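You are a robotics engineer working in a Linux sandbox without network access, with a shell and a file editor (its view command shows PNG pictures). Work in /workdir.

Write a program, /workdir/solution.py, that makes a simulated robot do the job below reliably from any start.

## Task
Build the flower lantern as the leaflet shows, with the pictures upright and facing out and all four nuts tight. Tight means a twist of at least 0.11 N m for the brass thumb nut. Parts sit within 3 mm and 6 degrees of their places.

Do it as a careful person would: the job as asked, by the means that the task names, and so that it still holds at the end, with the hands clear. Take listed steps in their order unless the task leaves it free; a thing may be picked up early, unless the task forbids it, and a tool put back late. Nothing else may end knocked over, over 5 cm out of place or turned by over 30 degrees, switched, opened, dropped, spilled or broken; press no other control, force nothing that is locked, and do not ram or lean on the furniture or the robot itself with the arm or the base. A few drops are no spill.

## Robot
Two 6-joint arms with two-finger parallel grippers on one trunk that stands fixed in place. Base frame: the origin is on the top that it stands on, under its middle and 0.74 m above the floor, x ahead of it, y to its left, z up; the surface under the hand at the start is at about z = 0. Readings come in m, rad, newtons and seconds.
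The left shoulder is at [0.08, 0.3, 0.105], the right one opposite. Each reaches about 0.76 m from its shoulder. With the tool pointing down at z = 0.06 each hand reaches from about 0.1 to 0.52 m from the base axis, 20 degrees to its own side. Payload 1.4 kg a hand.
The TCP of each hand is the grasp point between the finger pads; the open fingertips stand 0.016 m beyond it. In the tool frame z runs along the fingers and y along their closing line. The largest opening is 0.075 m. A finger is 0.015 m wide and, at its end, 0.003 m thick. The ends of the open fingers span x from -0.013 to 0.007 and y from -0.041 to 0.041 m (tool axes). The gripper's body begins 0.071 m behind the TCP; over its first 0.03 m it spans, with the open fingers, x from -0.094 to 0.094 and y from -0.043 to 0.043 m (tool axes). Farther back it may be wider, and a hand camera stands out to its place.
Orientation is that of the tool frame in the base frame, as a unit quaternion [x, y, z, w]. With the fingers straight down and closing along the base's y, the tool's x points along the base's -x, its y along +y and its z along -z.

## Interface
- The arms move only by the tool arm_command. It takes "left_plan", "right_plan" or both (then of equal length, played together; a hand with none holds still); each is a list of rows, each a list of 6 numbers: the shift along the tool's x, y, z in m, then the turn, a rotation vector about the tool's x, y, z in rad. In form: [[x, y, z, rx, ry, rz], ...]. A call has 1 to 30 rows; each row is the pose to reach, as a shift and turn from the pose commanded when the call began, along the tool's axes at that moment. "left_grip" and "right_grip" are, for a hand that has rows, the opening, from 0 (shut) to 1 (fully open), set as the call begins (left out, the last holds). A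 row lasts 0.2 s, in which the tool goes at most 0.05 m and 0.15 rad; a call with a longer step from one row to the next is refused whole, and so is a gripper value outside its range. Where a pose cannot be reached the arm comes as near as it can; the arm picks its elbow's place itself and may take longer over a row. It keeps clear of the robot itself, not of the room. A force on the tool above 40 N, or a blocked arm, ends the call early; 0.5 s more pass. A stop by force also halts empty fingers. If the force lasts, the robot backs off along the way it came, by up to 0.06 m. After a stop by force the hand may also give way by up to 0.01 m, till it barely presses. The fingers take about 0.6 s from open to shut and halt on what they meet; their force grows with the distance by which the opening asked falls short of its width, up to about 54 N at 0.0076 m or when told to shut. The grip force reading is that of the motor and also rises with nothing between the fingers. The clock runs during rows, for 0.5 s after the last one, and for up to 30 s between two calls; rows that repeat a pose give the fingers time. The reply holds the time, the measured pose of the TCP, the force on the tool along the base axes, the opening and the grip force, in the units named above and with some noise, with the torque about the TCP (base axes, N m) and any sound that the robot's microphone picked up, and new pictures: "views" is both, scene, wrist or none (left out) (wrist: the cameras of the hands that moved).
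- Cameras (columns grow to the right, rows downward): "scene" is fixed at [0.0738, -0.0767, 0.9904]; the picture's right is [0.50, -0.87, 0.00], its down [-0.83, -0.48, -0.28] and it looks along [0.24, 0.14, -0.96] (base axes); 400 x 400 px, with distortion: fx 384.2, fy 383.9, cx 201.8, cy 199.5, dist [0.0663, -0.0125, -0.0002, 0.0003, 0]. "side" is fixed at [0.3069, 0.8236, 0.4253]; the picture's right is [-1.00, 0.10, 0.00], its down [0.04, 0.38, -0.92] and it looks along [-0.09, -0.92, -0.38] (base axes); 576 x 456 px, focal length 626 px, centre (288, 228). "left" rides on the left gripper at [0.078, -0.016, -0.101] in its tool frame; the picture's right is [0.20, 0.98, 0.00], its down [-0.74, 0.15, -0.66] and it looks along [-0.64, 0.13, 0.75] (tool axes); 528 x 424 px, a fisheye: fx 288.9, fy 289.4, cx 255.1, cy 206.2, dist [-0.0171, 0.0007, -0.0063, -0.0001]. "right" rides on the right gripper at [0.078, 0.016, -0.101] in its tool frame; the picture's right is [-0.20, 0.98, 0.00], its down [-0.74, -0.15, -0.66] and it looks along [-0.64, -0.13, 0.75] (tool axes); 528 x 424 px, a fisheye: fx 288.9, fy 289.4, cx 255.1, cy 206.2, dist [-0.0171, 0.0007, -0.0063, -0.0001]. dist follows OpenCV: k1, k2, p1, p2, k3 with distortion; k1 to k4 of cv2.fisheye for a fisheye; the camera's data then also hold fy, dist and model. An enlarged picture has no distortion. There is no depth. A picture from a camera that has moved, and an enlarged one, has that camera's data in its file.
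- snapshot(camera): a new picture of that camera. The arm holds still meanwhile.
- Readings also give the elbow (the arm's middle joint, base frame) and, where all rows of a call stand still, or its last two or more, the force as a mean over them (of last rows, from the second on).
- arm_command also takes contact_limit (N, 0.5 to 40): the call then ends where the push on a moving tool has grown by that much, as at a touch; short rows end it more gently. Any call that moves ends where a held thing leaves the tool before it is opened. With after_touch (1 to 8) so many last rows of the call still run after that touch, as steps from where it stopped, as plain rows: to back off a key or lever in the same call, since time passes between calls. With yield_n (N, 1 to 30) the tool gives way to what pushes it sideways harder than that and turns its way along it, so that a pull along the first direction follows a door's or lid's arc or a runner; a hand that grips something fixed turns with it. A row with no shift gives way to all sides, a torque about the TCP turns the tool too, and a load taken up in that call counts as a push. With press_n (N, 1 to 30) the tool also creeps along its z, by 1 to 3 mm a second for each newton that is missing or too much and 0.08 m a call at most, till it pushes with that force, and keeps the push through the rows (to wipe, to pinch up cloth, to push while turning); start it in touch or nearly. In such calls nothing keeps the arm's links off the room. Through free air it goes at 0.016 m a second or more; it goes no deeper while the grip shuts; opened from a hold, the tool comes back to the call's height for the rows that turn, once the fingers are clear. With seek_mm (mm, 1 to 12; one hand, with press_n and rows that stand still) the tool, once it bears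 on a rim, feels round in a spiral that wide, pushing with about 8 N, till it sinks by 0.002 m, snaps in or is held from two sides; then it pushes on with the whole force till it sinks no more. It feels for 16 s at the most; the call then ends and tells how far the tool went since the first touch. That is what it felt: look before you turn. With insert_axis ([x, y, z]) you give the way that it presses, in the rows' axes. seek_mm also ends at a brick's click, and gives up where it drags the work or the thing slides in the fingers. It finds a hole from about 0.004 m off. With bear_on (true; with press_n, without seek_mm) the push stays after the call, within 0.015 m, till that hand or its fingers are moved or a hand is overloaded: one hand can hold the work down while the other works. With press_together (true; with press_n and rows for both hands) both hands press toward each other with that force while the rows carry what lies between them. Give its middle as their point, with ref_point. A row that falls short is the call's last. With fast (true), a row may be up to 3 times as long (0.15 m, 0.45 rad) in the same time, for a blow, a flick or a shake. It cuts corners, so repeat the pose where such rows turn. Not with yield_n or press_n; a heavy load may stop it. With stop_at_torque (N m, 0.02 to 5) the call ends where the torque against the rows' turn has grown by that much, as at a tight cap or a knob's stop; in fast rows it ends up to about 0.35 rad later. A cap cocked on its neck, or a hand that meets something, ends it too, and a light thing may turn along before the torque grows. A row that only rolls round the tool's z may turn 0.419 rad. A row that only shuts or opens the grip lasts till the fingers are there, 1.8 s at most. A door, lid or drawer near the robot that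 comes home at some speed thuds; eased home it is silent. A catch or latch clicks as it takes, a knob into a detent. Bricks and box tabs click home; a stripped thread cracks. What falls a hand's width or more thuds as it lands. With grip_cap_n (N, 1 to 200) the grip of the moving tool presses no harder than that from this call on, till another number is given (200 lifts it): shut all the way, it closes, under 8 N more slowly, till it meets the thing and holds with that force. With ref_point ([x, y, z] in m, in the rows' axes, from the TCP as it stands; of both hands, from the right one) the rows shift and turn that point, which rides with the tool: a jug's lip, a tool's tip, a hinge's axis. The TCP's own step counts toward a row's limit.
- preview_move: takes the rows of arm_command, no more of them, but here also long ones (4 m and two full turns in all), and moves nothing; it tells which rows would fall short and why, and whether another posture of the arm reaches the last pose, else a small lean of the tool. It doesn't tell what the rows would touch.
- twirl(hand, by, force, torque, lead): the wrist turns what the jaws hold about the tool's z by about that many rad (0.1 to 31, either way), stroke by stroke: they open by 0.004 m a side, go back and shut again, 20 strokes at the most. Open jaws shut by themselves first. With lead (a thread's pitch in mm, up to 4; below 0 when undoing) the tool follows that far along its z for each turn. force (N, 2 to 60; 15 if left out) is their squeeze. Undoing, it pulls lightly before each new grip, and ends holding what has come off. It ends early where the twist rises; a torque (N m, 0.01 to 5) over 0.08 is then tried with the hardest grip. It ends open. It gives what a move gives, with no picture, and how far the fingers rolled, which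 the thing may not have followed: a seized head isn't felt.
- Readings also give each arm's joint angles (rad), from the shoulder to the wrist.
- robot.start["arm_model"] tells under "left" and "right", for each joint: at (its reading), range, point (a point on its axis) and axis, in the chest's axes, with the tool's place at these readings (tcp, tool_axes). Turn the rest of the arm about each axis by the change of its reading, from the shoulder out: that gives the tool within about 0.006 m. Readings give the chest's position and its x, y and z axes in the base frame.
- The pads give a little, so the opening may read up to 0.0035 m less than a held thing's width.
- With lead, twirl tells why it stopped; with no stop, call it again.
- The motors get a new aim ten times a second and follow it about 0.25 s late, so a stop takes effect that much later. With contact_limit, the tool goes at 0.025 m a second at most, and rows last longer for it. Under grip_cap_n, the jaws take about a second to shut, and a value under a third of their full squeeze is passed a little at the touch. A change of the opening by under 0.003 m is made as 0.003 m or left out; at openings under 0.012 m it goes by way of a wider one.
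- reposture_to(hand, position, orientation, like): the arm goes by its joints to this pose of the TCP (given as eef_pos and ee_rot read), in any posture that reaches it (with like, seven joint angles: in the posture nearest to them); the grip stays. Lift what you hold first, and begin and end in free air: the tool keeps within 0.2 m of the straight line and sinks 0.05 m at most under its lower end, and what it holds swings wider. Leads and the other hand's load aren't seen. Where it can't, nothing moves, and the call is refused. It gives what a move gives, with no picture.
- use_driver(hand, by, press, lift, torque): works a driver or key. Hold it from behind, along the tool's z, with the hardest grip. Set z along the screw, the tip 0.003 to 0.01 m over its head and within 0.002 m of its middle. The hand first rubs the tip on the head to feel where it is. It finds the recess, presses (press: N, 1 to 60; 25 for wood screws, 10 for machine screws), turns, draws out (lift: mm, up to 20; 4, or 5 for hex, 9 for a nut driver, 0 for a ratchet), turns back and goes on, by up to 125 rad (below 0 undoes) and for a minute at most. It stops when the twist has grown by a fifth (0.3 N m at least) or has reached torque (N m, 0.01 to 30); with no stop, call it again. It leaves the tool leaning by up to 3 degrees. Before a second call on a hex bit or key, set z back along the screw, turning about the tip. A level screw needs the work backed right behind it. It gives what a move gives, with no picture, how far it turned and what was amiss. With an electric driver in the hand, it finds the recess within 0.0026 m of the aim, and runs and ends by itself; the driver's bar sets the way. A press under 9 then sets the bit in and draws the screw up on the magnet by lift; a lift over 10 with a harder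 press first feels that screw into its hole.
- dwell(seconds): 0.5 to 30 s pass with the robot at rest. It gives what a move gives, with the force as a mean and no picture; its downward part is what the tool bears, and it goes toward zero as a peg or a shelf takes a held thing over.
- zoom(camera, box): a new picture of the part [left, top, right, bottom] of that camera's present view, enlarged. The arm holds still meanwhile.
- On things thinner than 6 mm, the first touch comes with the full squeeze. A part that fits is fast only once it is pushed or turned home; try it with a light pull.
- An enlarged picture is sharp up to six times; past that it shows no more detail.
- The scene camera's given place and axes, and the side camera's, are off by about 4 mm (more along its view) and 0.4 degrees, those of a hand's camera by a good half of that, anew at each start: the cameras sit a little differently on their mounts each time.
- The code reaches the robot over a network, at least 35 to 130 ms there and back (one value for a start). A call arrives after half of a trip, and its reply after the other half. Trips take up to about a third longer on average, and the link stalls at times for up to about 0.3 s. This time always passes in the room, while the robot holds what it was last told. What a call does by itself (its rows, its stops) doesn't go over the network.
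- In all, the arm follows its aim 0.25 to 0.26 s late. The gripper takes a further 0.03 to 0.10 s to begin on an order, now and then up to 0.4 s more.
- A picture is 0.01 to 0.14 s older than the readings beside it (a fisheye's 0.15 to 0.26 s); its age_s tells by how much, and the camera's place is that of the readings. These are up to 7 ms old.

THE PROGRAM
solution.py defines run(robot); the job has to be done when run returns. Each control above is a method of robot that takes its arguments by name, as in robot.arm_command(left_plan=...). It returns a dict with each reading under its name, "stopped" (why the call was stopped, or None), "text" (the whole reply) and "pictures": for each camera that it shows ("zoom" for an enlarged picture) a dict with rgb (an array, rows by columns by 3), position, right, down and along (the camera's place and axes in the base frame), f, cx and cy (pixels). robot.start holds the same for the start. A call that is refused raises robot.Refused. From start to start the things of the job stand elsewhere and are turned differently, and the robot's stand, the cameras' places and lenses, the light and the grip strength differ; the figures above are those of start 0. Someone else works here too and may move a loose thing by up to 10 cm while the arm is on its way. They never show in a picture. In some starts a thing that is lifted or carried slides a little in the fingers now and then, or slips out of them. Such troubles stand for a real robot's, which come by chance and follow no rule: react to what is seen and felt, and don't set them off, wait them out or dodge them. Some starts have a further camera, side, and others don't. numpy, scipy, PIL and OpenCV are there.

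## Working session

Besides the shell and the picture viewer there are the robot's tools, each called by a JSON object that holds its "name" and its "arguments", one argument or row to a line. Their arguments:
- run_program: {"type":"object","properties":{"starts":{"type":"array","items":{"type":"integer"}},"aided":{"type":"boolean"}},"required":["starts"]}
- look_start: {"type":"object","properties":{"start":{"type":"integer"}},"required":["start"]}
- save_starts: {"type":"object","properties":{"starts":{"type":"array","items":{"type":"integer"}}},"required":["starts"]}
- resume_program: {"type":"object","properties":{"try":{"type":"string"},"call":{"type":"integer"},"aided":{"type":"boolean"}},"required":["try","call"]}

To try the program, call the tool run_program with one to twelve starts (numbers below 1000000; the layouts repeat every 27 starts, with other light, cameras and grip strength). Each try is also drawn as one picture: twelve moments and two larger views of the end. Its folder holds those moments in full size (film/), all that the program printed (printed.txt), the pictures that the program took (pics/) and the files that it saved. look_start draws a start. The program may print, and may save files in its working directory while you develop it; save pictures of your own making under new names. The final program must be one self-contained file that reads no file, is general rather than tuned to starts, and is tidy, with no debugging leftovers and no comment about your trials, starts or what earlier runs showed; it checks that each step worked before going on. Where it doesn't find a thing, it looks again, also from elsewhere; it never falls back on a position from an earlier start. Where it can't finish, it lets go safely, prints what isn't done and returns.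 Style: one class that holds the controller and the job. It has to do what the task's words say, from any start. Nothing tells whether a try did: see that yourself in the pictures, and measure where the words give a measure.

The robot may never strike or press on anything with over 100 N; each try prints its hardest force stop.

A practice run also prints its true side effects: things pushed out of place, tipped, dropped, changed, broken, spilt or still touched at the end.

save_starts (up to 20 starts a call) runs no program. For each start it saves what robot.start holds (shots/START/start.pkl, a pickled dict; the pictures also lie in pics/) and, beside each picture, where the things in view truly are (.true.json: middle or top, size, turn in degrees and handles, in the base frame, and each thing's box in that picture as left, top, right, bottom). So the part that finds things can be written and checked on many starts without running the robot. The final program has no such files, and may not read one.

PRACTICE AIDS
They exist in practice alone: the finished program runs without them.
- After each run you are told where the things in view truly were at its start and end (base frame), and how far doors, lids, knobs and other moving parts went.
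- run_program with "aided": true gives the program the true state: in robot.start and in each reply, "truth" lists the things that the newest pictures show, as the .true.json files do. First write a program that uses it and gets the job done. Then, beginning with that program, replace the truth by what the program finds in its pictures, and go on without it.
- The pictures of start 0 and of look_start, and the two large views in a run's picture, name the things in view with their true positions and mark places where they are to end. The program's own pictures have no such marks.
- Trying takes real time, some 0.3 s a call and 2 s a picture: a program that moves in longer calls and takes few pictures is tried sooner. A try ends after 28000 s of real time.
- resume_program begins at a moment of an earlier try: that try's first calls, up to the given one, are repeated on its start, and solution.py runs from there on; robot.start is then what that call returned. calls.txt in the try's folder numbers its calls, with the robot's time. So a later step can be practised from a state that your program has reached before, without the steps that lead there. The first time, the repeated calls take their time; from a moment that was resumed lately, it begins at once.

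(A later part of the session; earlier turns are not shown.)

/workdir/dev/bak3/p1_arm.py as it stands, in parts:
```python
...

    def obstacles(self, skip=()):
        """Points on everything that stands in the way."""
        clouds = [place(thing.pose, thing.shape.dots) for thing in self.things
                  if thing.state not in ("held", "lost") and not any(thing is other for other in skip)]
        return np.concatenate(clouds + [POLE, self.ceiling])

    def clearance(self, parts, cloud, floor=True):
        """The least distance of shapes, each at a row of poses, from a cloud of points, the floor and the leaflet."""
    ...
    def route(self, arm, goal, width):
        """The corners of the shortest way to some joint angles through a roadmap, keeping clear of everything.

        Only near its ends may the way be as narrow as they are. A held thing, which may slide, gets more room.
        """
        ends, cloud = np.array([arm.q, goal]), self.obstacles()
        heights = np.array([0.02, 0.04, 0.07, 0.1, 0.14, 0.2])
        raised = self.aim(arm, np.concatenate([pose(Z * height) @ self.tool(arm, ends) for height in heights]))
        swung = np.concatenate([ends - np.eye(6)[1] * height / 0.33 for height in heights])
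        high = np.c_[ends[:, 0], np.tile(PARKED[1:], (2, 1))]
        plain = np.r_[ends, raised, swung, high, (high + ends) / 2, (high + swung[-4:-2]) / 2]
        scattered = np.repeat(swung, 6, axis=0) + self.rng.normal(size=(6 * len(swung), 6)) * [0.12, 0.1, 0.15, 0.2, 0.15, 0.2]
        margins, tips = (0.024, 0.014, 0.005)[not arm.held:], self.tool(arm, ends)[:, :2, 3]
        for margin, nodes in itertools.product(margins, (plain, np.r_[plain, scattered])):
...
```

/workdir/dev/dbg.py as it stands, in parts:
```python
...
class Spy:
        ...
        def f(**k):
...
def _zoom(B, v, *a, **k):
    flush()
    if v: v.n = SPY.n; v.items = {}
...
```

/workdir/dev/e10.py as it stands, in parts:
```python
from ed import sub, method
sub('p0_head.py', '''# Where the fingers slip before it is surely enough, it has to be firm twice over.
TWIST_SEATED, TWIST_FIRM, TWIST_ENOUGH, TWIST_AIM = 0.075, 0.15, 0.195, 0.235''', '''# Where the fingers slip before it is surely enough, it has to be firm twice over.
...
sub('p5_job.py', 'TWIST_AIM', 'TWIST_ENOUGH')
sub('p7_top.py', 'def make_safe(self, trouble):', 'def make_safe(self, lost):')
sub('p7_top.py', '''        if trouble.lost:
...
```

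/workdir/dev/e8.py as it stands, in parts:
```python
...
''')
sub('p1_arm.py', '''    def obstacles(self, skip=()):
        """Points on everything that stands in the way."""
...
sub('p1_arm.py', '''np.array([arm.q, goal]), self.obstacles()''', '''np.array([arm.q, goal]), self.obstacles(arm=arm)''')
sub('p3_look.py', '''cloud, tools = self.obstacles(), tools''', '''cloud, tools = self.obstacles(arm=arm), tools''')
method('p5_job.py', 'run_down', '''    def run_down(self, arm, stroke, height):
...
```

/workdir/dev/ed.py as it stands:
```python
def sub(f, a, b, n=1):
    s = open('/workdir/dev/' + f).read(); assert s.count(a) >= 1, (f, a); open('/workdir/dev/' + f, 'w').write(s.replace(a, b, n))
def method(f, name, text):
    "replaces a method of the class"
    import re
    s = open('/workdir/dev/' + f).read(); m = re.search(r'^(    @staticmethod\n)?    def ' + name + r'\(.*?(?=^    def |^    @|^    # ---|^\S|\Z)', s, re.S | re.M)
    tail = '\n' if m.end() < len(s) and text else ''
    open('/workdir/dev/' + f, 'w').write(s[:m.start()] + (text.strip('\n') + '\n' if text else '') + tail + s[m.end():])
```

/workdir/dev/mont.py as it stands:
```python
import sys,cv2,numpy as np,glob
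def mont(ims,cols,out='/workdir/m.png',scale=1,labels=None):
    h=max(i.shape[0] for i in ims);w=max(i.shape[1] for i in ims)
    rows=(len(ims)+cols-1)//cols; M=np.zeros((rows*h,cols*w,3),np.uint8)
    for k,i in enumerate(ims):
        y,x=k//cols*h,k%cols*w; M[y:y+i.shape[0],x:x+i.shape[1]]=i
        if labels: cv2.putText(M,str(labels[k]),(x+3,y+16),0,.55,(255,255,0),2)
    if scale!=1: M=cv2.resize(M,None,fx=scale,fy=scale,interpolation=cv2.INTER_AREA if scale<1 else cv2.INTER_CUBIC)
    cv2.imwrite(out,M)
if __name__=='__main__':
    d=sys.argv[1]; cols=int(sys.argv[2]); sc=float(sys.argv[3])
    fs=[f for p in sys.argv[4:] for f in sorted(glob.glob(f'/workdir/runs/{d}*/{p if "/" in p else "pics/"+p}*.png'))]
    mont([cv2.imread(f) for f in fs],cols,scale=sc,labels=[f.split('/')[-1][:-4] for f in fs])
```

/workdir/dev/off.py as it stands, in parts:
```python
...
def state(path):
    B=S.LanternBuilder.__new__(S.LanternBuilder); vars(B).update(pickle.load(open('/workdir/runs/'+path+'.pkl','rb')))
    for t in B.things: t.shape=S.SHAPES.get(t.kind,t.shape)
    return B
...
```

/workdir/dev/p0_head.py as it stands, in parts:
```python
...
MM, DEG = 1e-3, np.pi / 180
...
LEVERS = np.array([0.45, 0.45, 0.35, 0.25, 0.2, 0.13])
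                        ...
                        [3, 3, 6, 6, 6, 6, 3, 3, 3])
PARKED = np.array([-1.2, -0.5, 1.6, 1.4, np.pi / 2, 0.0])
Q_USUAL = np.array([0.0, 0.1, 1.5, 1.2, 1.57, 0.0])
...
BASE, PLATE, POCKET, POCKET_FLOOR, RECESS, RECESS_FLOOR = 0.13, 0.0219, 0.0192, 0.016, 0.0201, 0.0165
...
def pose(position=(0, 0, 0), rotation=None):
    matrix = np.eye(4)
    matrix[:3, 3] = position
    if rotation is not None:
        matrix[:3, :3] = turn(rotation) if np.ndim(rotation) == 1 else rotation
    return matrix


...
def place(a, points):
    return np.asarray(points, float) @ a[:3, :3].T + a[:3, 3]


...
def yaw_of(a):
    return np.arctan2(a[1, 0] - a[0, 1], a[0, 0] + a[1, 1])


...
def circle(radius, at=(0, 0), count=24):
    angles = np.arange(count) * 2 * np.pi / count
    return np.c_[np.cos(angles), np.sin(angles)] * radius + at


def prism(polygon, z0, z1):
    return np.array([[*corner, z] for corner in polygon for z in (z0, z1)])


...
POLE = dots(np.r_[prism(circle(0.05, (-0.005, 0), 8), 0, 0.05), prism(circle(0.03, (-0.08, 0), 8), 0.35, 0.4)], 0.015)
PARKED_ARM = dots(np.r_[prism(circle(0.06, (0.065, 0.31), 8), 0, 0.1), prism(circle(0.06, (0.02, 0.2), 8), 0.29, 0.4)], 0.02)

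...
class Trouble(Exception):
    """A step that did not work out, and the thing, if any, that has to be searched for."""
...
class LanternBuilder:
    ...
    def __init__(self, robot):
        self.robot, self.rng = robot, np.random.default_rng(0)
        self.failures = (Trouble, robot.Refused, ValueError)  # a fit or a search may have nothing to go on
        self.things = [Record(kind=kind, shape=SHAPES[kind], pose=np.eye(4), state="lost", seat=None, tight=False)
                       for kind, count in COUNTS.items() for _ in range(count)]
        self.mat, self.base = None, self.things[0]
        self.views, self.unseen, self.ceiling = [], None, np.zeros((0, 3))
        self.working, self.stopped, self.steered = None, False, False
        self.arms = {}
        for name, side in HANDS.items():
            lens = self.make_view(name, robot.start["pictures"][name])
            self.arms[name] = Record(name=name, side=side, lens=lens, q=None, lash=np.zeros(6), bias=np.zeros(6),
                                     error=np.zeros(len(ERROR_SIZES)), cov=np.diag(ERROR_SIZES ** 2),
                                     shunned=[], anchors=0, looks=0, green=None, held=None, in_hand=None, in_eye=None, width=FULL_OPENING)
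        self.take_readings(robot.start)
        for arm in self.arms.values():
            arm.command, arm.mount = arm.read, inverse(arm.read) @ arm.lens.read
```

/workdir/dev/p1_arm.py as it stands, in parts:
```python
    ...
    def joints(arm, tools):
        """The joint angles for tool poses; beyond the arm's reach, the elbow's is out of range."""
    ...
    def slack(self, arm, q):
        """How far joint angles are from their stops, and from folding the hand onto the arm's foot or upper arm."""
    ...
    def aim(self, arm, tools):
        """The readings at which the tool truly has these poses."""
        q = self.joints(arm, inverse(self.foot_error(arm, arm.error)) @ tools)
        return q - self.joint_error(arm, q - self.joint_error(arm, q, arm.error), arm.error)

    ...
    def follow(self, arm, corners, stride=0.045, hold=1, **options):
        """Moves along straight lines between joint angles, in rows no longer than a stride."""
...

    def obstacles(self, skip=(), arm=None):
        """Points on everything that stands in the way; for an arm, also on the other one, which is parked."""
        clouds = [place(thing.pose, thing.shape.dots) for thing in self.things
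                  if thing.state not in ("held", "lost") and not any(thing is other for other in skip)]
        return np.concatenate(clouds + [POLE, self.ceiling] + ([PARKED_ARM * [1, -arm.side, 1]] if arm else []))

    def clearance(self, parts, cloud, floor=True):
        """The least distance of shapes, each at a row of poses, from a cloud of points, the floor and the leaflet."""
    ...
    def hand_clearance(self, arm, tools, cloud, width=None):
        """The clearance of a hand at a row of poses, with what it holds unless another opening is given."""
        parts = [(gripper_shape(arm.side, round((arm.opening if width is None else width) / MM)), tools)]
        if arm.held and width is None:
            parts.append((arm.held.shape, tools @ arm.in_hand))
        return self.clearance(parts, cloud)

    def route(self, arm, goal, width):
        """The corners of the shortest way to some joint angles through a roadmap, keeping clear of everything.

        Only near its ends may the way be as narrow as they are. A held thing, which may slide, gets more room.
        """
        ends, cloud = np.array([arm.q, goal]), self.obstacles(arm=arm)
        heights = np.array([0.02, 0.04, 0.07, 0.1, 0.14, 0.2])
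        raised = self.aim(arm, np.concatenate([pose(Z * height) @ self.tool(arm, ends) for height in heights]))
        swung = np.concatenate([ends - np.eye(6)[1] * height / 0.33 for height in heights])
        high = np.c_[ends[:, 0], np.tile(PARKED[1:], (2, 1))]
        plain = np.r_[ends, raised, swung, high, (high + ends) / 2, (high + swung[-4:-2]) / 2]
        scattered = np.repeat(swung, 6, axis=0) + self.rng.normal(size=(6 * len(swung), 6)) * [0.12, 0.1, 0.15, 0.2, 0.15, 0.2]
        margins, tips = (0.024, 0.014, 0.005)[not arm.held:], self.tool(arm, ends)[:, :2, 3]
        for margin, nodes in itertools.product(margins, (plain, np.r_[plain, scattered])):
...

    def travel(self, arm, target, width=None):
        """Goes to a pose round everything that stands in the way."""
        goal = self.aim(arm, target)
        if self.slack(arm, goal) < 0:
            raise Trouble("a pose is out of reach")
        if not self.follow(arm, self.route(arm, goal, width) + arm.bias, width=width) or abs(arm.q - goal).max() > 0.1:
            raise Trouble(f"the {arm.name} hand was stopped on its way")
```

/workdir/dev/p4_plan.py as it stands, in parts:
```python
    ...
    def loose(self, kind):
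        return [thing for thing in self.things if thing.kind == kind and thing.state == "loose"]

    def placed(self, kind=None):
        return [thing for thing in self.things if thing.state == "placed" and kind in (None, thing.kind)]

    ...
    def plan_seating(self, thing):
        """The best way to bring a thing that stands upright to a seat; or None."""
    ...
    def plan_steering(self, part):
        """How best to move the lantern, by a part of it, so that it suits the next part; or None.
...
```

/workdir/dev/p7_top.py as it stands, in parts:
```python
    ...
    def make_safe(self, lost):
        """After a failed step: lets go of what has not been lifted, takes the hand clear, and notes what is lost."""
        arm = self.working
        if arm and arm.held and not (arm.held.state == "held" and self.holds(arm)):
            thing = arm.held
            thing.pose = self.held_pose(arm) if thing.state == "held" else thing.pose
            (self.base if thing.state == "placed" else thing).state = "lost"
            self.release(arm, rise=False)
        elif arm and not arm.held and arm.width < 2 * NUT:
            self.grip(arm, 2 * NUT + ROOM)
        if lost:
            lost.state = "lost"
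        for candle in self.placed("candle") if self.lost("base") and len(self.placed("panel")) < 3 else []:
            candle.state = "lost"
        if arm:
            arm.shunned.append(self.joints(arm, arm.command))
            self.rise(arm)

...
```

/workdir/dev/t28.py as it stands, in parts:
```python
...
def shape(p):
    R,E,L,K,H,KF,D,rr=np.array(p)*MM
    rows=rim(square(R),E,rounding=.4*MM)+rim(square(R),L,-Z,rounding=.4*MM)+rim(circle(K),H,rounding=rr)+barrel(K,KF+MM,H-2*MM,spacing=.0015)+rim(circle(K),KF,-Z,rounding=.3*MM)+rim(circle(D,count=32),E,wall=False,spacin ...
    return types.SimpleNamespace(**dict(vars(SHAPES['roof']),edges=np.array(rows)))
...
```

View /workdir/m.png

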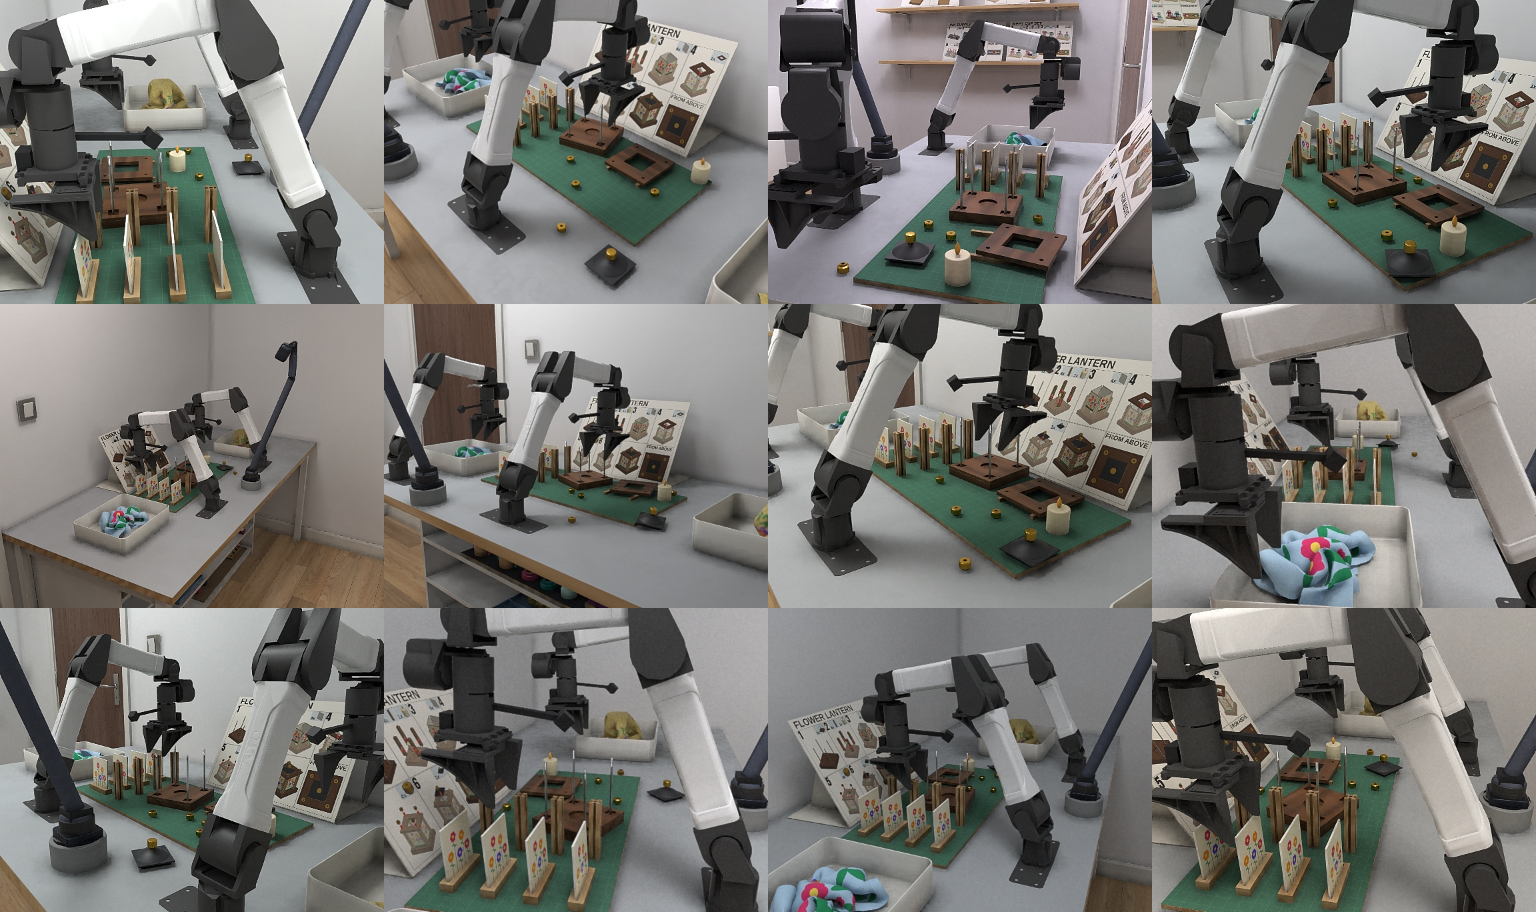

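```bash
cd /workdir/dev; mkdir -p bak4; cp p[0-9]_*.py bak4/; cat > e11.py <<'E'
from ed import *
sub('p0_head.py','PARKED = np.array([-1.2, -0.5, 1.6, 1.4, np.pi / 2, 0.0])','PARKED = np.array([-1.2, -0.15, 1.35, 1.45, np.pi / 2, 0.0])')
sub('p0_head.py','prism(circle(0.06, (0.02, 0.2), 8), 0.29, 0.4)','prism(circle(0.06, (0.055, 0.28), 8), 0.32, 0.43)')
method('p1_arm.py','obstacles','''
    def obstacles(self, skip=()):
        """Points on everything that stands in the way."""
        clouds = [place(thing.pose, thing.shape.dots) for thing in self.things
                  if thing.state not in ("held", "lost") and not any(thing is other for other in skip)]
        return np.concatenate(clouds + [POLE, self.ceiling])
''')
sub('p1_arm.py','''"""The clearance of a hand at a row of poses, with what it holds unless another opening is given."""''','''"""The clearance of a hand at a row of poses, with what it holds unless another opening is given; the other arm is parked."""''')
sub('p1_arm.py','return self.clearance(parts, cloud)','return self.clearance(parts, np.r_[cloud, PARKED_ARM * [1, -arm.side, 1]])')
sub('p1_arm.py','self.obstacles(arm=arm)','self.obstacles()')
sub('p3_look.py','self.obstacles(arm=arm)','self.obstacles()')
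method('p1_arm.py','travel','''
    def travel(self, arm, target, width=None):
        """Goes to a pose round everything that stands in the way; if it is stopped, it goes back to the last corner."""
        arm.goal = self.aim(arm, target)
        if self.slack(arm, arm.goal) < 0:
            raise Trouble("a pose is out of reach")
        way = np.r_[[arm.q], self.route(arm, arm.goal, width)] + arm.bias
        if not self.follow(arm, way[1:], width=width) or abs(arm.q - arm.goal).max() > 0.1:
            misses = np.linalg.norm((np.linspace(way[:-1], way[1:]) - arm.q) * LEVERS, axis=2).min(0)
            self.follow(arm, [way[misses.argmin()]])
            raise Trouble(f"the {arm.name} hand was stopped on its way")
''')
sub('p7_top.py','arm.shunned.append(self.joints(arm, arm.command))','arm.shunned.append(arm.goal)')
sub('p0_head.py','shunned=[], anchors=0','goal=PARKED, shunned=[], anchors=0')
E
python3 e11.py; cd /workdir/runs/035_start171; grep -n "TROUBLE\|TEXT\|STOPPED\|==\|STEERED\|TRUE" log.txt | head -40 | cut -c1-260; awk -F'[][ ]' '$2>=310 && $2<=345' log.txt | cut -c1-220 | head -50; ls dbg | tr '\n' ' ' | tail -c 900
```

```text
103:[28 38s 89r] == INSTALL candle right at [ 501.26 -500.91    9.04] lean 20 cost 0.7
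157:[48 75s 146r] == INSTALL post right at [ 276.07 -118.86    8.98] lean 20 cost 1.1
232:[101 127s 283r] == INSTALL post right at [ 340.16 -118.79    8.93] lean 25 cost 1.2
297:[134 162s 369r] == INSTALL post right at [ 403.95 -118.79    8.93] lean 30 cost 1.2
351:[167 196s 465r] == INSTALL post right at [ 467.72 -119.06    9.  ] lean 30 cost 1.3
404:[191 224s 538r] == INSTALL panel right at [275.98 -18.85   8.9 ] lean 25 cost 1.2
454:[222 261s 616r] == STEER panel right at [ 452.13 -211.83   31.09] lean 5 cost 9.4 turn -100 [-56.74  40.07]
463:[255 294s 724r]    STEERED [-1.02 -4.07  0.01]mm [ 0.02  0.02  3.54]deg
465:[255 294s 724r] == INSTALL panel right at [340.13 -18.92   8.72] lean 25 cost 1.3
524:[282 332s 802r] == INSTALL panel right at [403.97 -18.8    8.83] lean 30 cost 2.9
576:[311 367s 890r] == STEER panel right at [ 434.69 -228.6    31.03] lean 15 cost 1.7 turn -140 [-17.69  13.68]
583:[333 395s 983r] STOPPED arm_command stopped in row 2 (right hand): the held thing left the tool; the commanded pose is now the measured one
584:[333 395s 983r]    TEXT stopped in row 2 (right hand): the held thing left the tool; the commanded pose is now the measured one
589:[338 398s 997r] TROUBLE the lantern is not where it was advance:1900 steer:1501 view_lantern:1330
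613:[371 437s 1047r] TROUBLE the lantern's base is not found advance:1880
637:[403 472s 1097r] TROUBLE the lantern's base is not found advance:1880
661:[435 511s 1148r] TROUBLE the lantern's base is not found advance:1880
685:[467 548s 1201r] TROUBLE the lantern's base is not found advance:1880
709:[499 589s 1255r] TROUBLE the lantern's base is not found advance:1880
733:[531 632s 1310r] TROUBLE the lantern's base is not found advance:1880
757:[563 667s 1359r] TROUBLE the lantern's base is not found advance:1880
781:[595 706s 1412r] TROUBLE the lantern's base is not found advance:1880
805:[627 745s 1464r] TROUBLE the lantern's base is not found advance:1880
829:[659 780s 1514r] TROUBLE the lantern's base is not found advance:1880
853:[691 816s 1567r] TROUBLE the lantern's base is not found advance:1880
[311 367s 890r]    grid right [ 0.22 -0.44 -0.12]mm [ 0.03 -0.02 -0.04]deg 1.0 sd [ 0.15  0.08  0.25]
[311 367s 890r]    fit base loose [ 0.07  0.12 -0.05]mm [ 0.   -0.03  0.01]deg share 0.79 61
[311 367s 890r]    fit panel placed [ 0.02 -0.   -0.25]mm [-0.05  0.27  0.62]deg share 0.93 46
[311 367s 890r]    SEATED panel [ 0.02  0.   -0.25]mm [-0.11  0.26  0.62]deg
[311 367s 890r] STATE saved {'arm_command': 663, 'snapshot': 2, 'zoom': 128} cpu 49
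[311 367s 890r] == STEER panel right at [ 434.69 -228.6    31.03] lean 15 cost 1.7 turn -140 [-17.69  13.68]
[314 370s 894r]    grid right [-0.31 -0.55 -0.12]mm [ 0.01  0.03 -0.15]deg 1.0 sd [ 0.3   0.27  0.21]
[314 370s 894r]    fit base loose [-0.4  -0.56  0.01]mm [ 0.04 -0.01 -0.01]deg share 0.61 358
[319 375s 905r]    grid right [ 0.05 -0.24 -0.19]mm [ 0.03 -0.04  0.03]deg 1.0 sd [ 0.39  0.46  0.26]
[319 375s 905r]    fit panel placed [ 0.12 -0.02 -0.01]mm [ 0.    0.03  0.11]deg share 0.93 14
[319 375s 905r] TOOK panel opening 0.0024 [-0.06 -0.12  0.15]mm [-0.06  0.05 -0.1 ]deg
[319 375s 905r]    GRIPPED T[ 3.4 -0.3 -0.4] tilt 0.2/0
[333 395s 983r] STOPPED arm_command stopped in row 2 (right hand): the held thing left the tool; the commanded pose is now the measured one
[333 395s 983r]    TEXT stopped in row 2 (right hand): the held thing left the tool; the commanded pose is now the measured one
[338 398s 996r]    grid right [-0.28  0.24 -0.18]mm [-0.03 -0.    0.03]deg 1.0 sd [ 0.33  0.26  0.37]
[338 398s 997r]    fit base loose [ 0.    4.74  0.05]mm [ 0.01  0.    2.7 ]deg share 0.19 246
[338 398s 997r]    fit base loose [ -4.28 -11.28  -0.02]mm [-0.02  0.04 -9.26]deg share 0.13 328
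[338 398s 997r]    fit base loose [ -2.02 -14.71   0.01]mm [ 0.01 -0.02 -8.7 ]deg share 0.17 332
[338 398s 997r] TROUBLE the lantern is not where it was advance:1900 steer:1501 view_lantern:1330
[340 402s 999r] STATE saved {'arm_command': 761, 'snapshot': 2, 'zoom': 134, 'reposture_to': 4} cpu 50
[344 406s 1004r]    grid right [-0.42  0.19  0.05]mm [-0.09 -0.04  0.17]deg 1.0 sd [ 0.34  0.24  0.2 ]
[344 406s 1005r] explored right 1
0048.jpg 0050.jpg 0051.jpg 0058.jpg 0059.jpg 0062.jpg 0063.jpg 0071.jpg 0072.jpg 0078.jpg 0079.jpg 0086.jpg 0087.jpg 0093.jpg 0094.jpg 0096.jpg 0097.jpg 0100.jpg 0101.jpg 0103.jpg 0104.jpg 0108.jpg 0109.jpg 0112.jpg 0113.jpg 0124.jpg 0125.jpg 0129.jpg 0130.jpg 0133.jpg 0134.jpg 0136.jpg 0137.jpg 0142.jpg 0143.jpg 0146.jpg 0147.jpg 0155.jpg 0156.jpg 0163.jpg 0164.jpg 0167.jpg 0169.jpg 0170.jpg 0174.jpg 0175.jpg 0178.jpg 0183.jpg 0184.jpg 0187.jpg 0188.jpg 0191.jpg 0193.jpg 0194.jpg 0198.jpg 0199.jpg 0202.jpg 0203.jpg 0205.jpg 0206.jpg 0217.jpg 0218.jpg 0221.jpg 0222.jpg 0224.jpg 0225.jpg 0231.jpg 0232.jpg 0254.jpg 0255.jpg 0257.jpg 0258.jpg 0263.jpg 0264.jpg 0267.jpg 0268.jpg 0270.jpg 0271.jpg 0277.jpg 0278.jpg 0281.jpg 0282.jpg 0284.jpg 0285.jpg 0290.jpg 0291.jpg 0294.jpg 0295.jpg 0297.jpg 0298.jpg 0306.jpg 0307.jpg 0310.jpg 0311.jpg 0313.jpg 0314.jpg 0318.jpg 0319.jpg 0337.jpg 0338.jpg 
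```

```bash
cd /workdir/runs/035_start171; sed -n 319,340p calls.txt | tr '\n' ';'; ls . pics | head -40 | tr '\n' ' '; cd /workdir/dev; python3 - <<'E'
import cv2,glob
from mont import mont
r='/workdir/runs/035_start171/'
calls=[int(l.split()[0]) for l in open(r+'calls.txt') if l.split()[-1]=='zoom']
fs=sorted(glob.glob(r+'pics/*_zoom.png'),key=lambda f:int(f.split('/')[-1].split('_')[0]))
ims=[cv2.imread(fs[calls.index(n)+len(fs)-len(calls)])[::-1,::-1] for n in (313,337,338,344,348,352) if n in calls]
import numpy as np
ims=[cv2.resize(i,(500,500)) for i in ims]
while len(ims)%3: ims.append(ims[0]*0)
cv2.imwrite('/workdir/m.png',np.vstack([np.hstack(ims[i:i+3]) for i in range(0,len(ims),3)]))
print(calls[125:150])
E
```

```text
319 375.4 s zoom;320 376.6 s arm_command;321 377.8 s arm_command;322 378.9 s arm_command;323 379.9 s arm_command;324 381.5 s arm_command;325 383.1 s arm_command;326 384.6 s arm_command;327 386.1 s arm_command;328 387.7 s arm_command;329 389.2 s arm_command;330 390.7 s arm_command;331 392.0 s arm_command;332 393.2 s arm_command;333 395.0 s arm_command;334 395.8 s reposture_to;335 397.1 s arm_command;336 398.5 s arm_command;337 398.8 s zoom;338 399.0 s zoom;339 400.6 s arm_command;340 402.0 s arm_command;.: calls.txt dbg film film.png log.txt pics printed.txt solution.py state101.pkl state134.pkl state167.pkl state191.pkl state222.pkl state255.pkl state28.pkl state282.pkl state311.pkl state340.pkl state371.pkl state372.pkl state403.pkl state404.pkl state435.pkl state436.pkl state467.pkl state468.pkl state48.pkl state499.pkl state500.pkl state531.pkl state532.pkl state563.pkl state564.pkl state595.pkl state596.pkl state627.pkl state628.pkl state659.pkl state660.pkl [346, 347, 349, 350, 352, 353, 355, 356, 358, 359, 361, 362, 364, 365, 367, 368,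 370, 371, 375, 376, 378, 379, 381, 382, 384]
```

View /workdir/m.png

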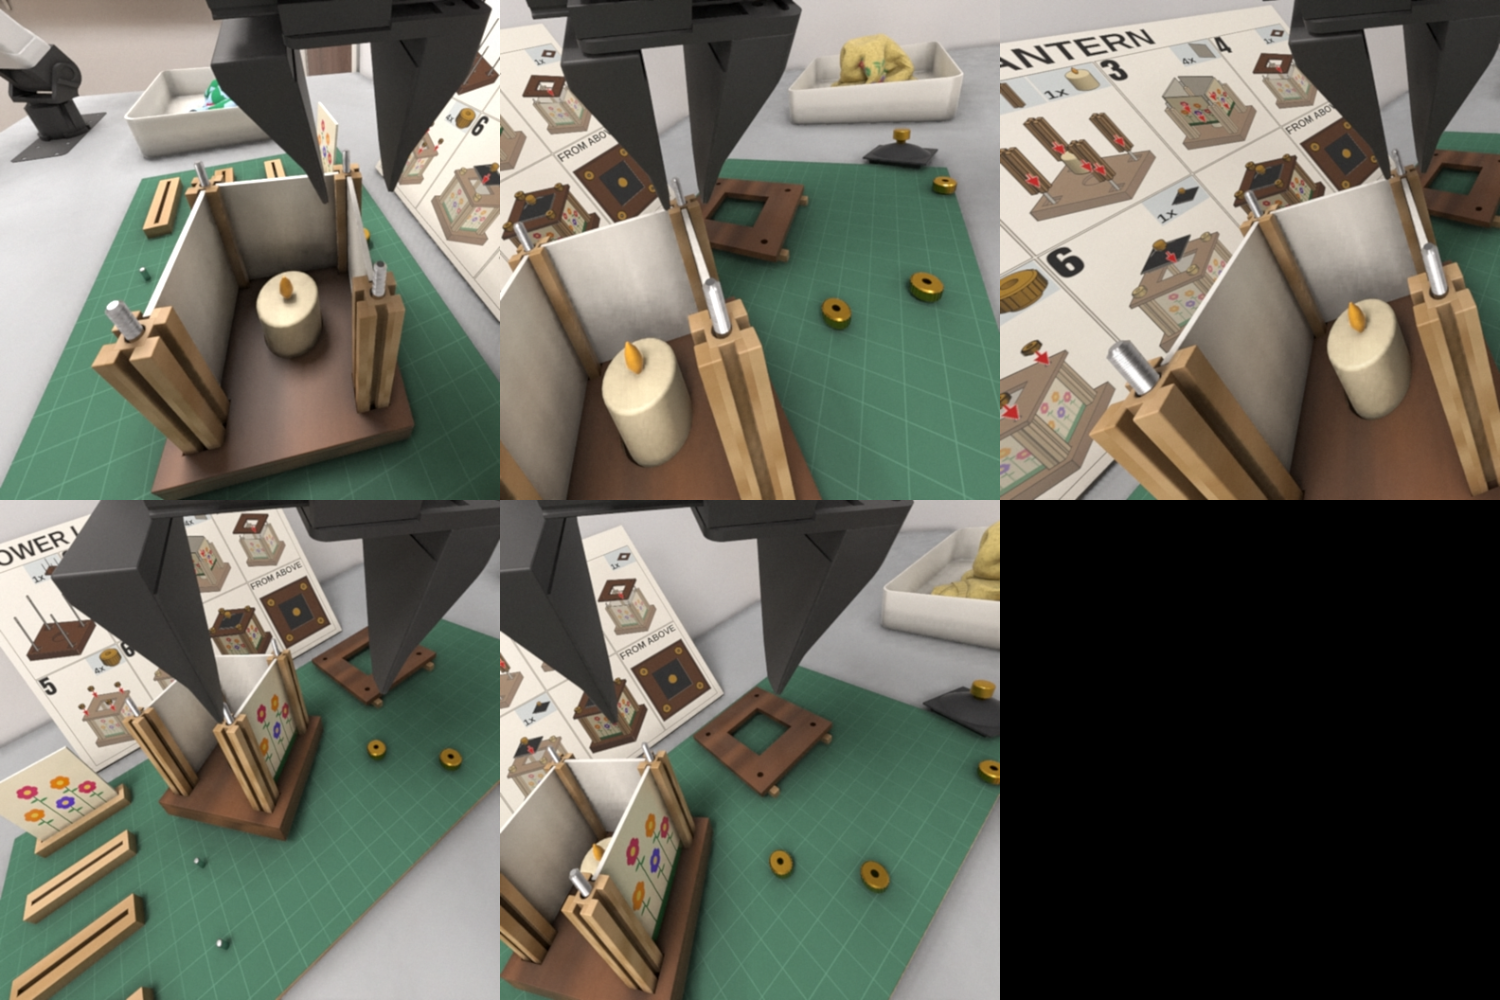

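```bash
cd /workdir/dev; python3 - <<'E'
from off import *
for st in ('state222','state311'):
    B=state('035_start171/'+st)
    print(st,'base',B.base.pose[:3,3]*1e3,yaw_of(B.base.pose)/DEG,'mat',B.mat[:3,3]*1e3,yaw_of(B.mat)/DEG)
    for t in B.things:
        if t.state in('loose','fixed') and np.linalg.norm((t.pose-B.base.pose)[:2,3])<.22: print('  ',t.kind,t.pose[:3,3]*1e3)
    part=sorted(B.loose('panel'),key=lambda t:t.pose[0,3])[0]
    p=B.plan_steering(part); c=p.bases[-1][:2,3]
    cloud=B.obstacles([B.base,*B.placed()])[:,:2]; d=np.linalg.norm(cloud-c,axis=1)
    print(' centre',c*1e3,'room',(d.min()-BASE*.71)*1e3,cloud[d.argmin()]*1e3, 'seating', getattr(B.plan_seating(part),'cost',None))
E
grep -h "STEER" /workdir/runs/03[0-5]*/log.txt | cut -c1-150
```

```text
state222 base [ 448.24 -256.64    9.02] 85.02609398910568 mat [ 372. -244.    9.] 0.0
   base [ 448.24 -256.64    9.02]
   frame [ 431.8  -404.05   18.01]
   nut [ 342.93 -300.02    9.06]
   nut [ 474.92 -174.79    8.98]
   nut [ 267.97 -354.04    8.98]
   peg [ 467.72 -119.06    9.  ]
   peg [ 403.95 -118.79    8.93]
   peg [ 340.16 -118.79    8.93]
   rails [ 434. -402.    9.]
 centre [ 391.5  -216.57] room -8.082007925535095 [ 467.04 -179.34] seating None
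state311 base [ 390.57 -219.89    8.95] -11.156656309729783 mat [ 372. -244.    9.] 0.0
   base [ 390.57 -219.89    8.95]
   panel [467.84 -18.83   8.86]
   frame [ 431.8  -404.05   18.01]
   nut [ 342.93 -300.02    9.06]
   nut [ 474.92 -174.79    8.98]
   nut [ 267.97 -354.04    8.98]
   peg [ 276.07 -118.86    8.98]
   peg [ 467.72 -119.06    9.  ]
   peg [ 403.95 -118.79    8.93]
   peg [ 340.16 -118.79    8.93]
   rails [ 434. -402.    9.]
   stand [340.02 -18.77   8.9 ]
   stand [403.94 -18.86   9.02]
 centre [ 372.88 -206.21] room -2.6997253142659883 [ 347.48 -292.14] seating None
[284 376s 802r] == STEER panel right at [ 422.97 -203.72   31.03] lean 15 cost 10.5 turn -80 [-9.54 12.61]
[300 395s 847r]    STEERED [ 1.3   1.    0.07]mm [-0.05  0.02  4.33]deg
[334 436s 937r] == STEER panel right at [ 404.81 -194.92   31.02] lean 20 cost 5.5 turn -100 [ 0.  0.]
[348 453s 979r]    STEERED [ 1.38  1.45  0.05]mm [ 0.    0.06  3.63]deg
[383 495s 1063r] == STEER panel right at [ 451.92 -271.04   30.92] lean 15 cost 1.8 turn -90 [-4.45 -2.28]
[397 512s 1105r]    STEERED [-1.09  0.53  0.14]mm [-0.    0.01  4.13]deg
[458 582s 1241r] == STEER frame right at [ 426.33 -231.88  126.99] lean 10 cost 0.3 turn 0 [-36.03   1.34]
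[472 596s 1279r]    STEERED [30.89 -0.15  0.08]mm [ 0.05  0.02  0.81]deg
[565 752s 1690r] == STEER frame right at [ 419.54 -229.78  126.91] lean 10 cost 0.3 turn 0 [-29.14  -0.89]
[578 765s 1725r]    STEERED [ 27.99   1.85   0.11]mm [ 0.05  0.    0.71]deg
[675 926s 2040r] == STEER frame right at [ 416.99 -231.49  126.96] lean 10 cost 0.3 turn 0 [  4.84  20.65]
[690 940s 2081r]    STEERED [ -6.67 -19.15  -0.03]mm [ 0.02  0.   -1.41]deg
[804 1113s 2416r] == STEER frame right at [ 409.22 -225.11  126.89] lean 10 cost 0.3 turn 0 [-37.28  -7.76]
[818 1126s 2464r]    STEERED [ 35.75   8.68   0.17]mm [ 0.03  0.    0.76]deg
[390 435s 963r] == STEER panel left at [ 356.7   115.99   30.94] lean 15 cost 1.7 turn 70 [15.35 -3.81]
[403 450s 1007r]    STEERED [ 2.08 -3.06  0.08]mm [ 0.03  0.02 -3.37]deg
[463 512s 1141r] == STEER frame left at [ 419.66  111.79  126.8 ] lean 10 cost 0.2 turn 0 [-39.38  23.96]
[478 526s 1179r]    STEERED [ 29.71 -16.49   0.18]mm [ 0.07 -0.02  0.4 ]deg
[551 655s 1529r] == STEER frame left at [ 407.89  121.3   126.76] lean 10 cost 0.2 turn 0 [-61.71   4.13]
[663 825s 1873r] == STEER frame left at [ 372.05  122.64  126.95] lean 5 cost 0.1 turn 0 [-39.3    8.95]
[678 839s 1915r]    STEERED [38.5  -7.58 -0.04]mm [ 0.01  0.    1.85]deg
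[775 981s 2211r] == STEER frame left at [ 371.76  126.39  126.87] lean 5 cost 0.1 turn 0 [  9.46  12.67]
[791 994s 2254r]    STEERED [-9.36 -9.58  0.05]mm [ 0.01  0.   -1.26]deg
[433 497s 1301r] == STEER panel right at [ 368.32 -176.56   31.06] lean 15 cost 8.8 turn -100 [-61.82 -13.37]
[447 515s 1354r]    STEERED [ 1.72 -5.65  0.04]mm [-0.03  0.06  3.71]deg
[476 549s 1429r] == STEER panel right at [ 312.28 -193.55   31.17] lean 15 cost 3.9 turn -90 [-2.07  4.55]
[488 563s 1466r]    STEERED [ 0.91 -3.27 -0.06]mm [-0.04  0.06  4.77]deg
[515 597s 1545r] == STEER panel right at [ 351.45 -272.62   31.01] lean 15 cost 1.6 turn -90 [ 1.91  6.81]
[528 612s 1587r]    STEERED [-3.27  6.44 -0.  ]mm [-0.06 -0.    4.19]deg
[269 321s 712r] == STEER panel right at [ 375.9  -223.55   30.89] lean 5 cost 4.3 turn -180 [  4.52  14.3 ]
[283 340s 777r]    STEERED [ 1.37  0.41  0.02]mm [-0.04  0.05  4.14]deg
[385 448s 1001r] == STEER frame right at [ 425.46 -221.67  126.85] lean 5 cost 0.2 turn 0 [-58.37  13.9 ]
[399 462s 1033r]    STEERED [ 46.91 -16.6    0.24]mm [ 0.   0.  -6.2]deg
[468 587s 1368r] == STEER frame right at [ 413.35 -223.03  126.89] lean 5 cost 0.2 turn 0 [-29.9    5.54]
[482 602s 1405r]    STEERED [29.87 -5.69  0.16]mm [ 0.04  0.01 -0.3 ]deg
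[553 724s 1658r] == STEER frame right at [ 411.43 -221.24  126.98] lean 5 cost 0.2 turn 0 [ 12.85   5.9 ]
[566 738s 1693r]    STEERED [-11.46  -6.52   0.09]mm [ 0.03  0.02 -0.05]deg
[647 870s 1952r] == STEER frame right at [ 411.83 -224.02  126.95] lean 5 cost 0.2 turn 0 [-37.06 -12.3 ]
[663 886s 1998r]    STEERED [ 33.24   7.49   0.08]mm [ 0.04 -0.   -2.05]deg
[279 340s 729r] == STEER panel right at [ 444.57 -200.82   30.96] lean 5 cost 8.9 turn -120 [-9.41 -6.04]
[293 358s 775r]    STEERED [-0.3   0.08  0.03]mm [ 0.    0.    4.65]deg
[360 436s 947r] == STEER panel right at [ 482.05 -266.33   31.  ] lean 15 cost 1.6 turn -140 [ 0.  0.]
[376 456s 1004r]    STEERED [-1.78  3.83 -0.1 ]mm [-0.05  0.01  4.3 ]deg
[430 515s 1129r] == STEER frame right at [ 438.96 -248.1   127.  ] lean 5 cost 0.2 turn 0 [-17.12  36.15]
[447 531s 1167r]    STEERED [ 11.08 -24.85   0.23]mm [ 0.01  0.01 -0.42]deg
[528 659s 1510r] == STEER frame right at [ 431.64 -235.49  127.11] lean 5 cost 0.1 turn 0 [-8.22 18.23]
[541 672s 1549r]    STEERED [  7.43 -15.89   0.08]mm [ 0.02  0.   -0.  ]deg
[504 520s 1403r] == STEER panel left at [ 390.27  156.01   30.99] lean 15 cost 3.9 turn 70 [-27.98  11.92]
[518 536s 1447r]    STEERED [-0.15 -3.52 -0.01]mm [ 0.   -0.03 -4.22]deg
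[244 325s 793r] == STEER panel right at [ 360.77 -203.62   31.09] lean 15 cost 8.7 turn -70 [-29.9   20.14]
[270 349s 899r]    STEERED [ 2.41 -1.19 -0.03]mm [-0.    0.06  3.3 ]deg
[298 384s 992r] == STEER panel right at [ 315.17 -188.58   31.17] lean 15 cost 3.9 turn -90 [-6.56  2.63]
[322 406s 1091r]    STEERED [ 0.88 -3.39 -0.03]mm [-0.01  0.06  3.47]deg
[358 449s 1190r] == STEER panel right at [ 347.38 -270.97   31.04] lean 15 cost 1.6 turn -90 [-2.25  4.46]
[387 475s 1292r]    STEERED [-3.58  0.44  0.01]mm [-0.02 -0.    3.03]deg
[281 363s 860r] == STEER panel right at [ 444.3  -200.64   31.13] lean 5 cost 9.4 turn -120 [ -8.87 -11.01]
[312 393s 987r]    STEERED [-0.2  -0.56 -0.1 ]mm [-0.06 -0.02  1.49]deg
[387 479s 1218r] == STEER panel right at [ 481.7  -274.17   31.04] lean 15 cost 1.7 turn -140 [ 1.88  4.63]
[421 511s 1360r]    STEERED [-3.07  1.56  0.  ]mm [-0.02 -0.01  1.85]deg
[477 573s 1513r] == STEER frame right at [ 438.81 -251.75  127.04] lean 5 cost 0.2 turn 0 [-9.81 12.4 ]
[493 588s 1562r]    STEERED [ 5.37 -6.18  0.07]mm [ 0.07 -0.01 -0.65]deg
[772 1054s 2967r] == STEER frame right at [ 396.33 -274.09  127.03] lean 5 cost 0.2 turn 0 [ 43.21  16.06]
[792 1075s 3044r]    STEERED [ 0.09 -2.33 -0.02]mm [-0.   -0.02  0.34]deg
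[297 385s 955r] == STEER panel right at [ 438.85 -204.15   31.15] lean 15 cost 10.3 turn -80 [-9.45 12.67]
[322 410s 1052r]    STEERED [ 1.46  3.56  0.01]mm [-0.04  0.04  3.18]deg
[352 447s 1144r] == STEER panel right at [ 421.63 -192.19   31.18] lean 15 cost 5.2 turn -90 [ 0.  0.]
[379 472s 1231r]    STEERED [ 2.01 -1.85  0.08]mm [-0.04  0.07  3.57]deg
[416 515s 1339r] == STEER panel right at [ 473.88 -268.48   31.02] lean 15 cost 1.9 turn -100 [-4.07 -2.9 ]
[443 541s 1448r]    STEERED [-3.57 -0.28  0.06]mm [-0.01 -0.01  2.18]deg
[506 609s 1617r] == STEER frame right at [ 440.04 -234.25  126.84] lean 10 cost 0.3 turn 0 [-38.19   8.13]
[527 628s 1684r]    STEERED [ 4.29 -0.2   0.08]mm [-0.03 -0.01  0.07]deg
[722 952s 2605r] == STEER frame right at [ 400.51 -228.82  126.77] lean 10 cost 0.2 turn 0 [ 30.38  18.08]
[741 970s 2691r]    STEERED [ 1.11  2.19  0.  ]mm [ 0.05  0.    0.97]deg
[862 1142s 3104r] == STEER frame right at [ 426.4  -203.97  126.74] lean 10 cost 0.2 turn 0 [-55.35 -23.7 ]
[886 1163s 3202r]    STEERED [ 2.62  2.07  0.06]mm [ 0.03 -0.    1.21]deg
[348 457s 1076r] == STEER panel right at [ 375.65 -193.58   31.17] lean 15 cost 9.0 turn -60 [-13.8   25.68]
[373 480s 1159r]    STEERED [ 0.54  3.19 -0.07]mm [-0.    0.01  2.43]deg
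[414 523s 1257r] == STEER panel right at [ 337.58 -170.98   31.13] lean 15 cost 4.1 turn -100 [-4.34 -2.49]
[442 548s 1361r]    STEERED [ 1.35  0.81 -0.01]mm [-0.02  0.07  2.42]deg
[471 584s 1447r] == STEER panel right at [ 373.98 -253.68   31.09] lean 15 cost 1.7 turn -80 [ 1.9  -4.62]
[495 606s 1539r]    STEERED [-3.4   0.12  0.03]mm [ 0.01  0.01  2.13]deg
[410 508s 1245r] == STEER panel left at [ 301.95   93.09   31.15] lean 15 cost 1.7 turn 60 [-46.17  17.12]
[439 537s 1366r]    STEERED [-1.67 -0.89 -0.13]mm [ 0.04  0.   -2.96]deg
[302 347s 793r] == STEER panel left at [ 270.93   96.1    31.06] lean 15 cost 1.8 turn 60 [  4.98  25.  ]
[326 369s 863r]    STEERED [ 3.24 -2.87 -0.09]mm [ 0.09  0.01 -1.81]deg
[346 434s 980r] == STEER panel left at [ 219.34  114.29   31.05] lean 15 cost 2.1 turn 130 [ 14.9   1.7]
[376 464s 1085r]    STEERED [-0.15  3.59  0.05]mm [ 0.03 -0.06 -3.55]deg
[261 299s 724r] == STEER panel left at [ 404.95  169.69   30.97] lean 15 cost 3.1 turn 60 [-61.18  -9.06]
[288 325s 807r]    STEERED [-4.01 -5.1   0.13]mm [ 0.03 -0.03 -4.37]deg
[222 261s 616r] == STEER panel right at [ 452.13 -211.83   31.09] lean 5 cost 9.4 turn -100 [-56.74  40.07]
[255 294s 724r]    STEERED [-1.02 -4.07  0.01]mm [ 0.02  0.02  3.54]deg
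[311 367s 890r] == STEER panel right at [ 434.69 -228.6    31.03] lean 15 cost 1.7 turn -140 [-17.69  13.68]
[349 433s 977r] == STEER panel right at [ 326.95 -161.86   31.48] lean 15 cost 3.9 turn -140 [-5.83 19.77]
[381 474s 1092r]    STEERED [ 2.19 -1.58 -0.04]mm [-0.02  0.08  3.29]deg
[1012 1345s 3082r] == STEER frame right at [ 360.72 -141.82  126.98] lean 5 cost 0.2 turn 0 [-24.73  -3.66]
[1033 1364s 3155r]    STEERED [ 2.23  1.56  0.07]mm [ 0.03  0.01 -0.47]deg
[206 233s 553r] == STEER panel right at [ 368.03 -309.39   31.23] lean 5 cost 9.5 turn -120 [  9.78  25.09]
[236 262s 642r]    STEERED [-4.21 -1.15 -0.08]mm [ 0.01  0.02  2.77]deg
[266 301s 710r] == STEER panel right at [ 413.95 -350.25   31.16] lean 15 cost 3.7 turn -110 [-4.47  2.24]
[292 327s 790r]    STEERED [-0.88  0.6  -0.07]mm [ 0.05  0.01  2.21]deg
```

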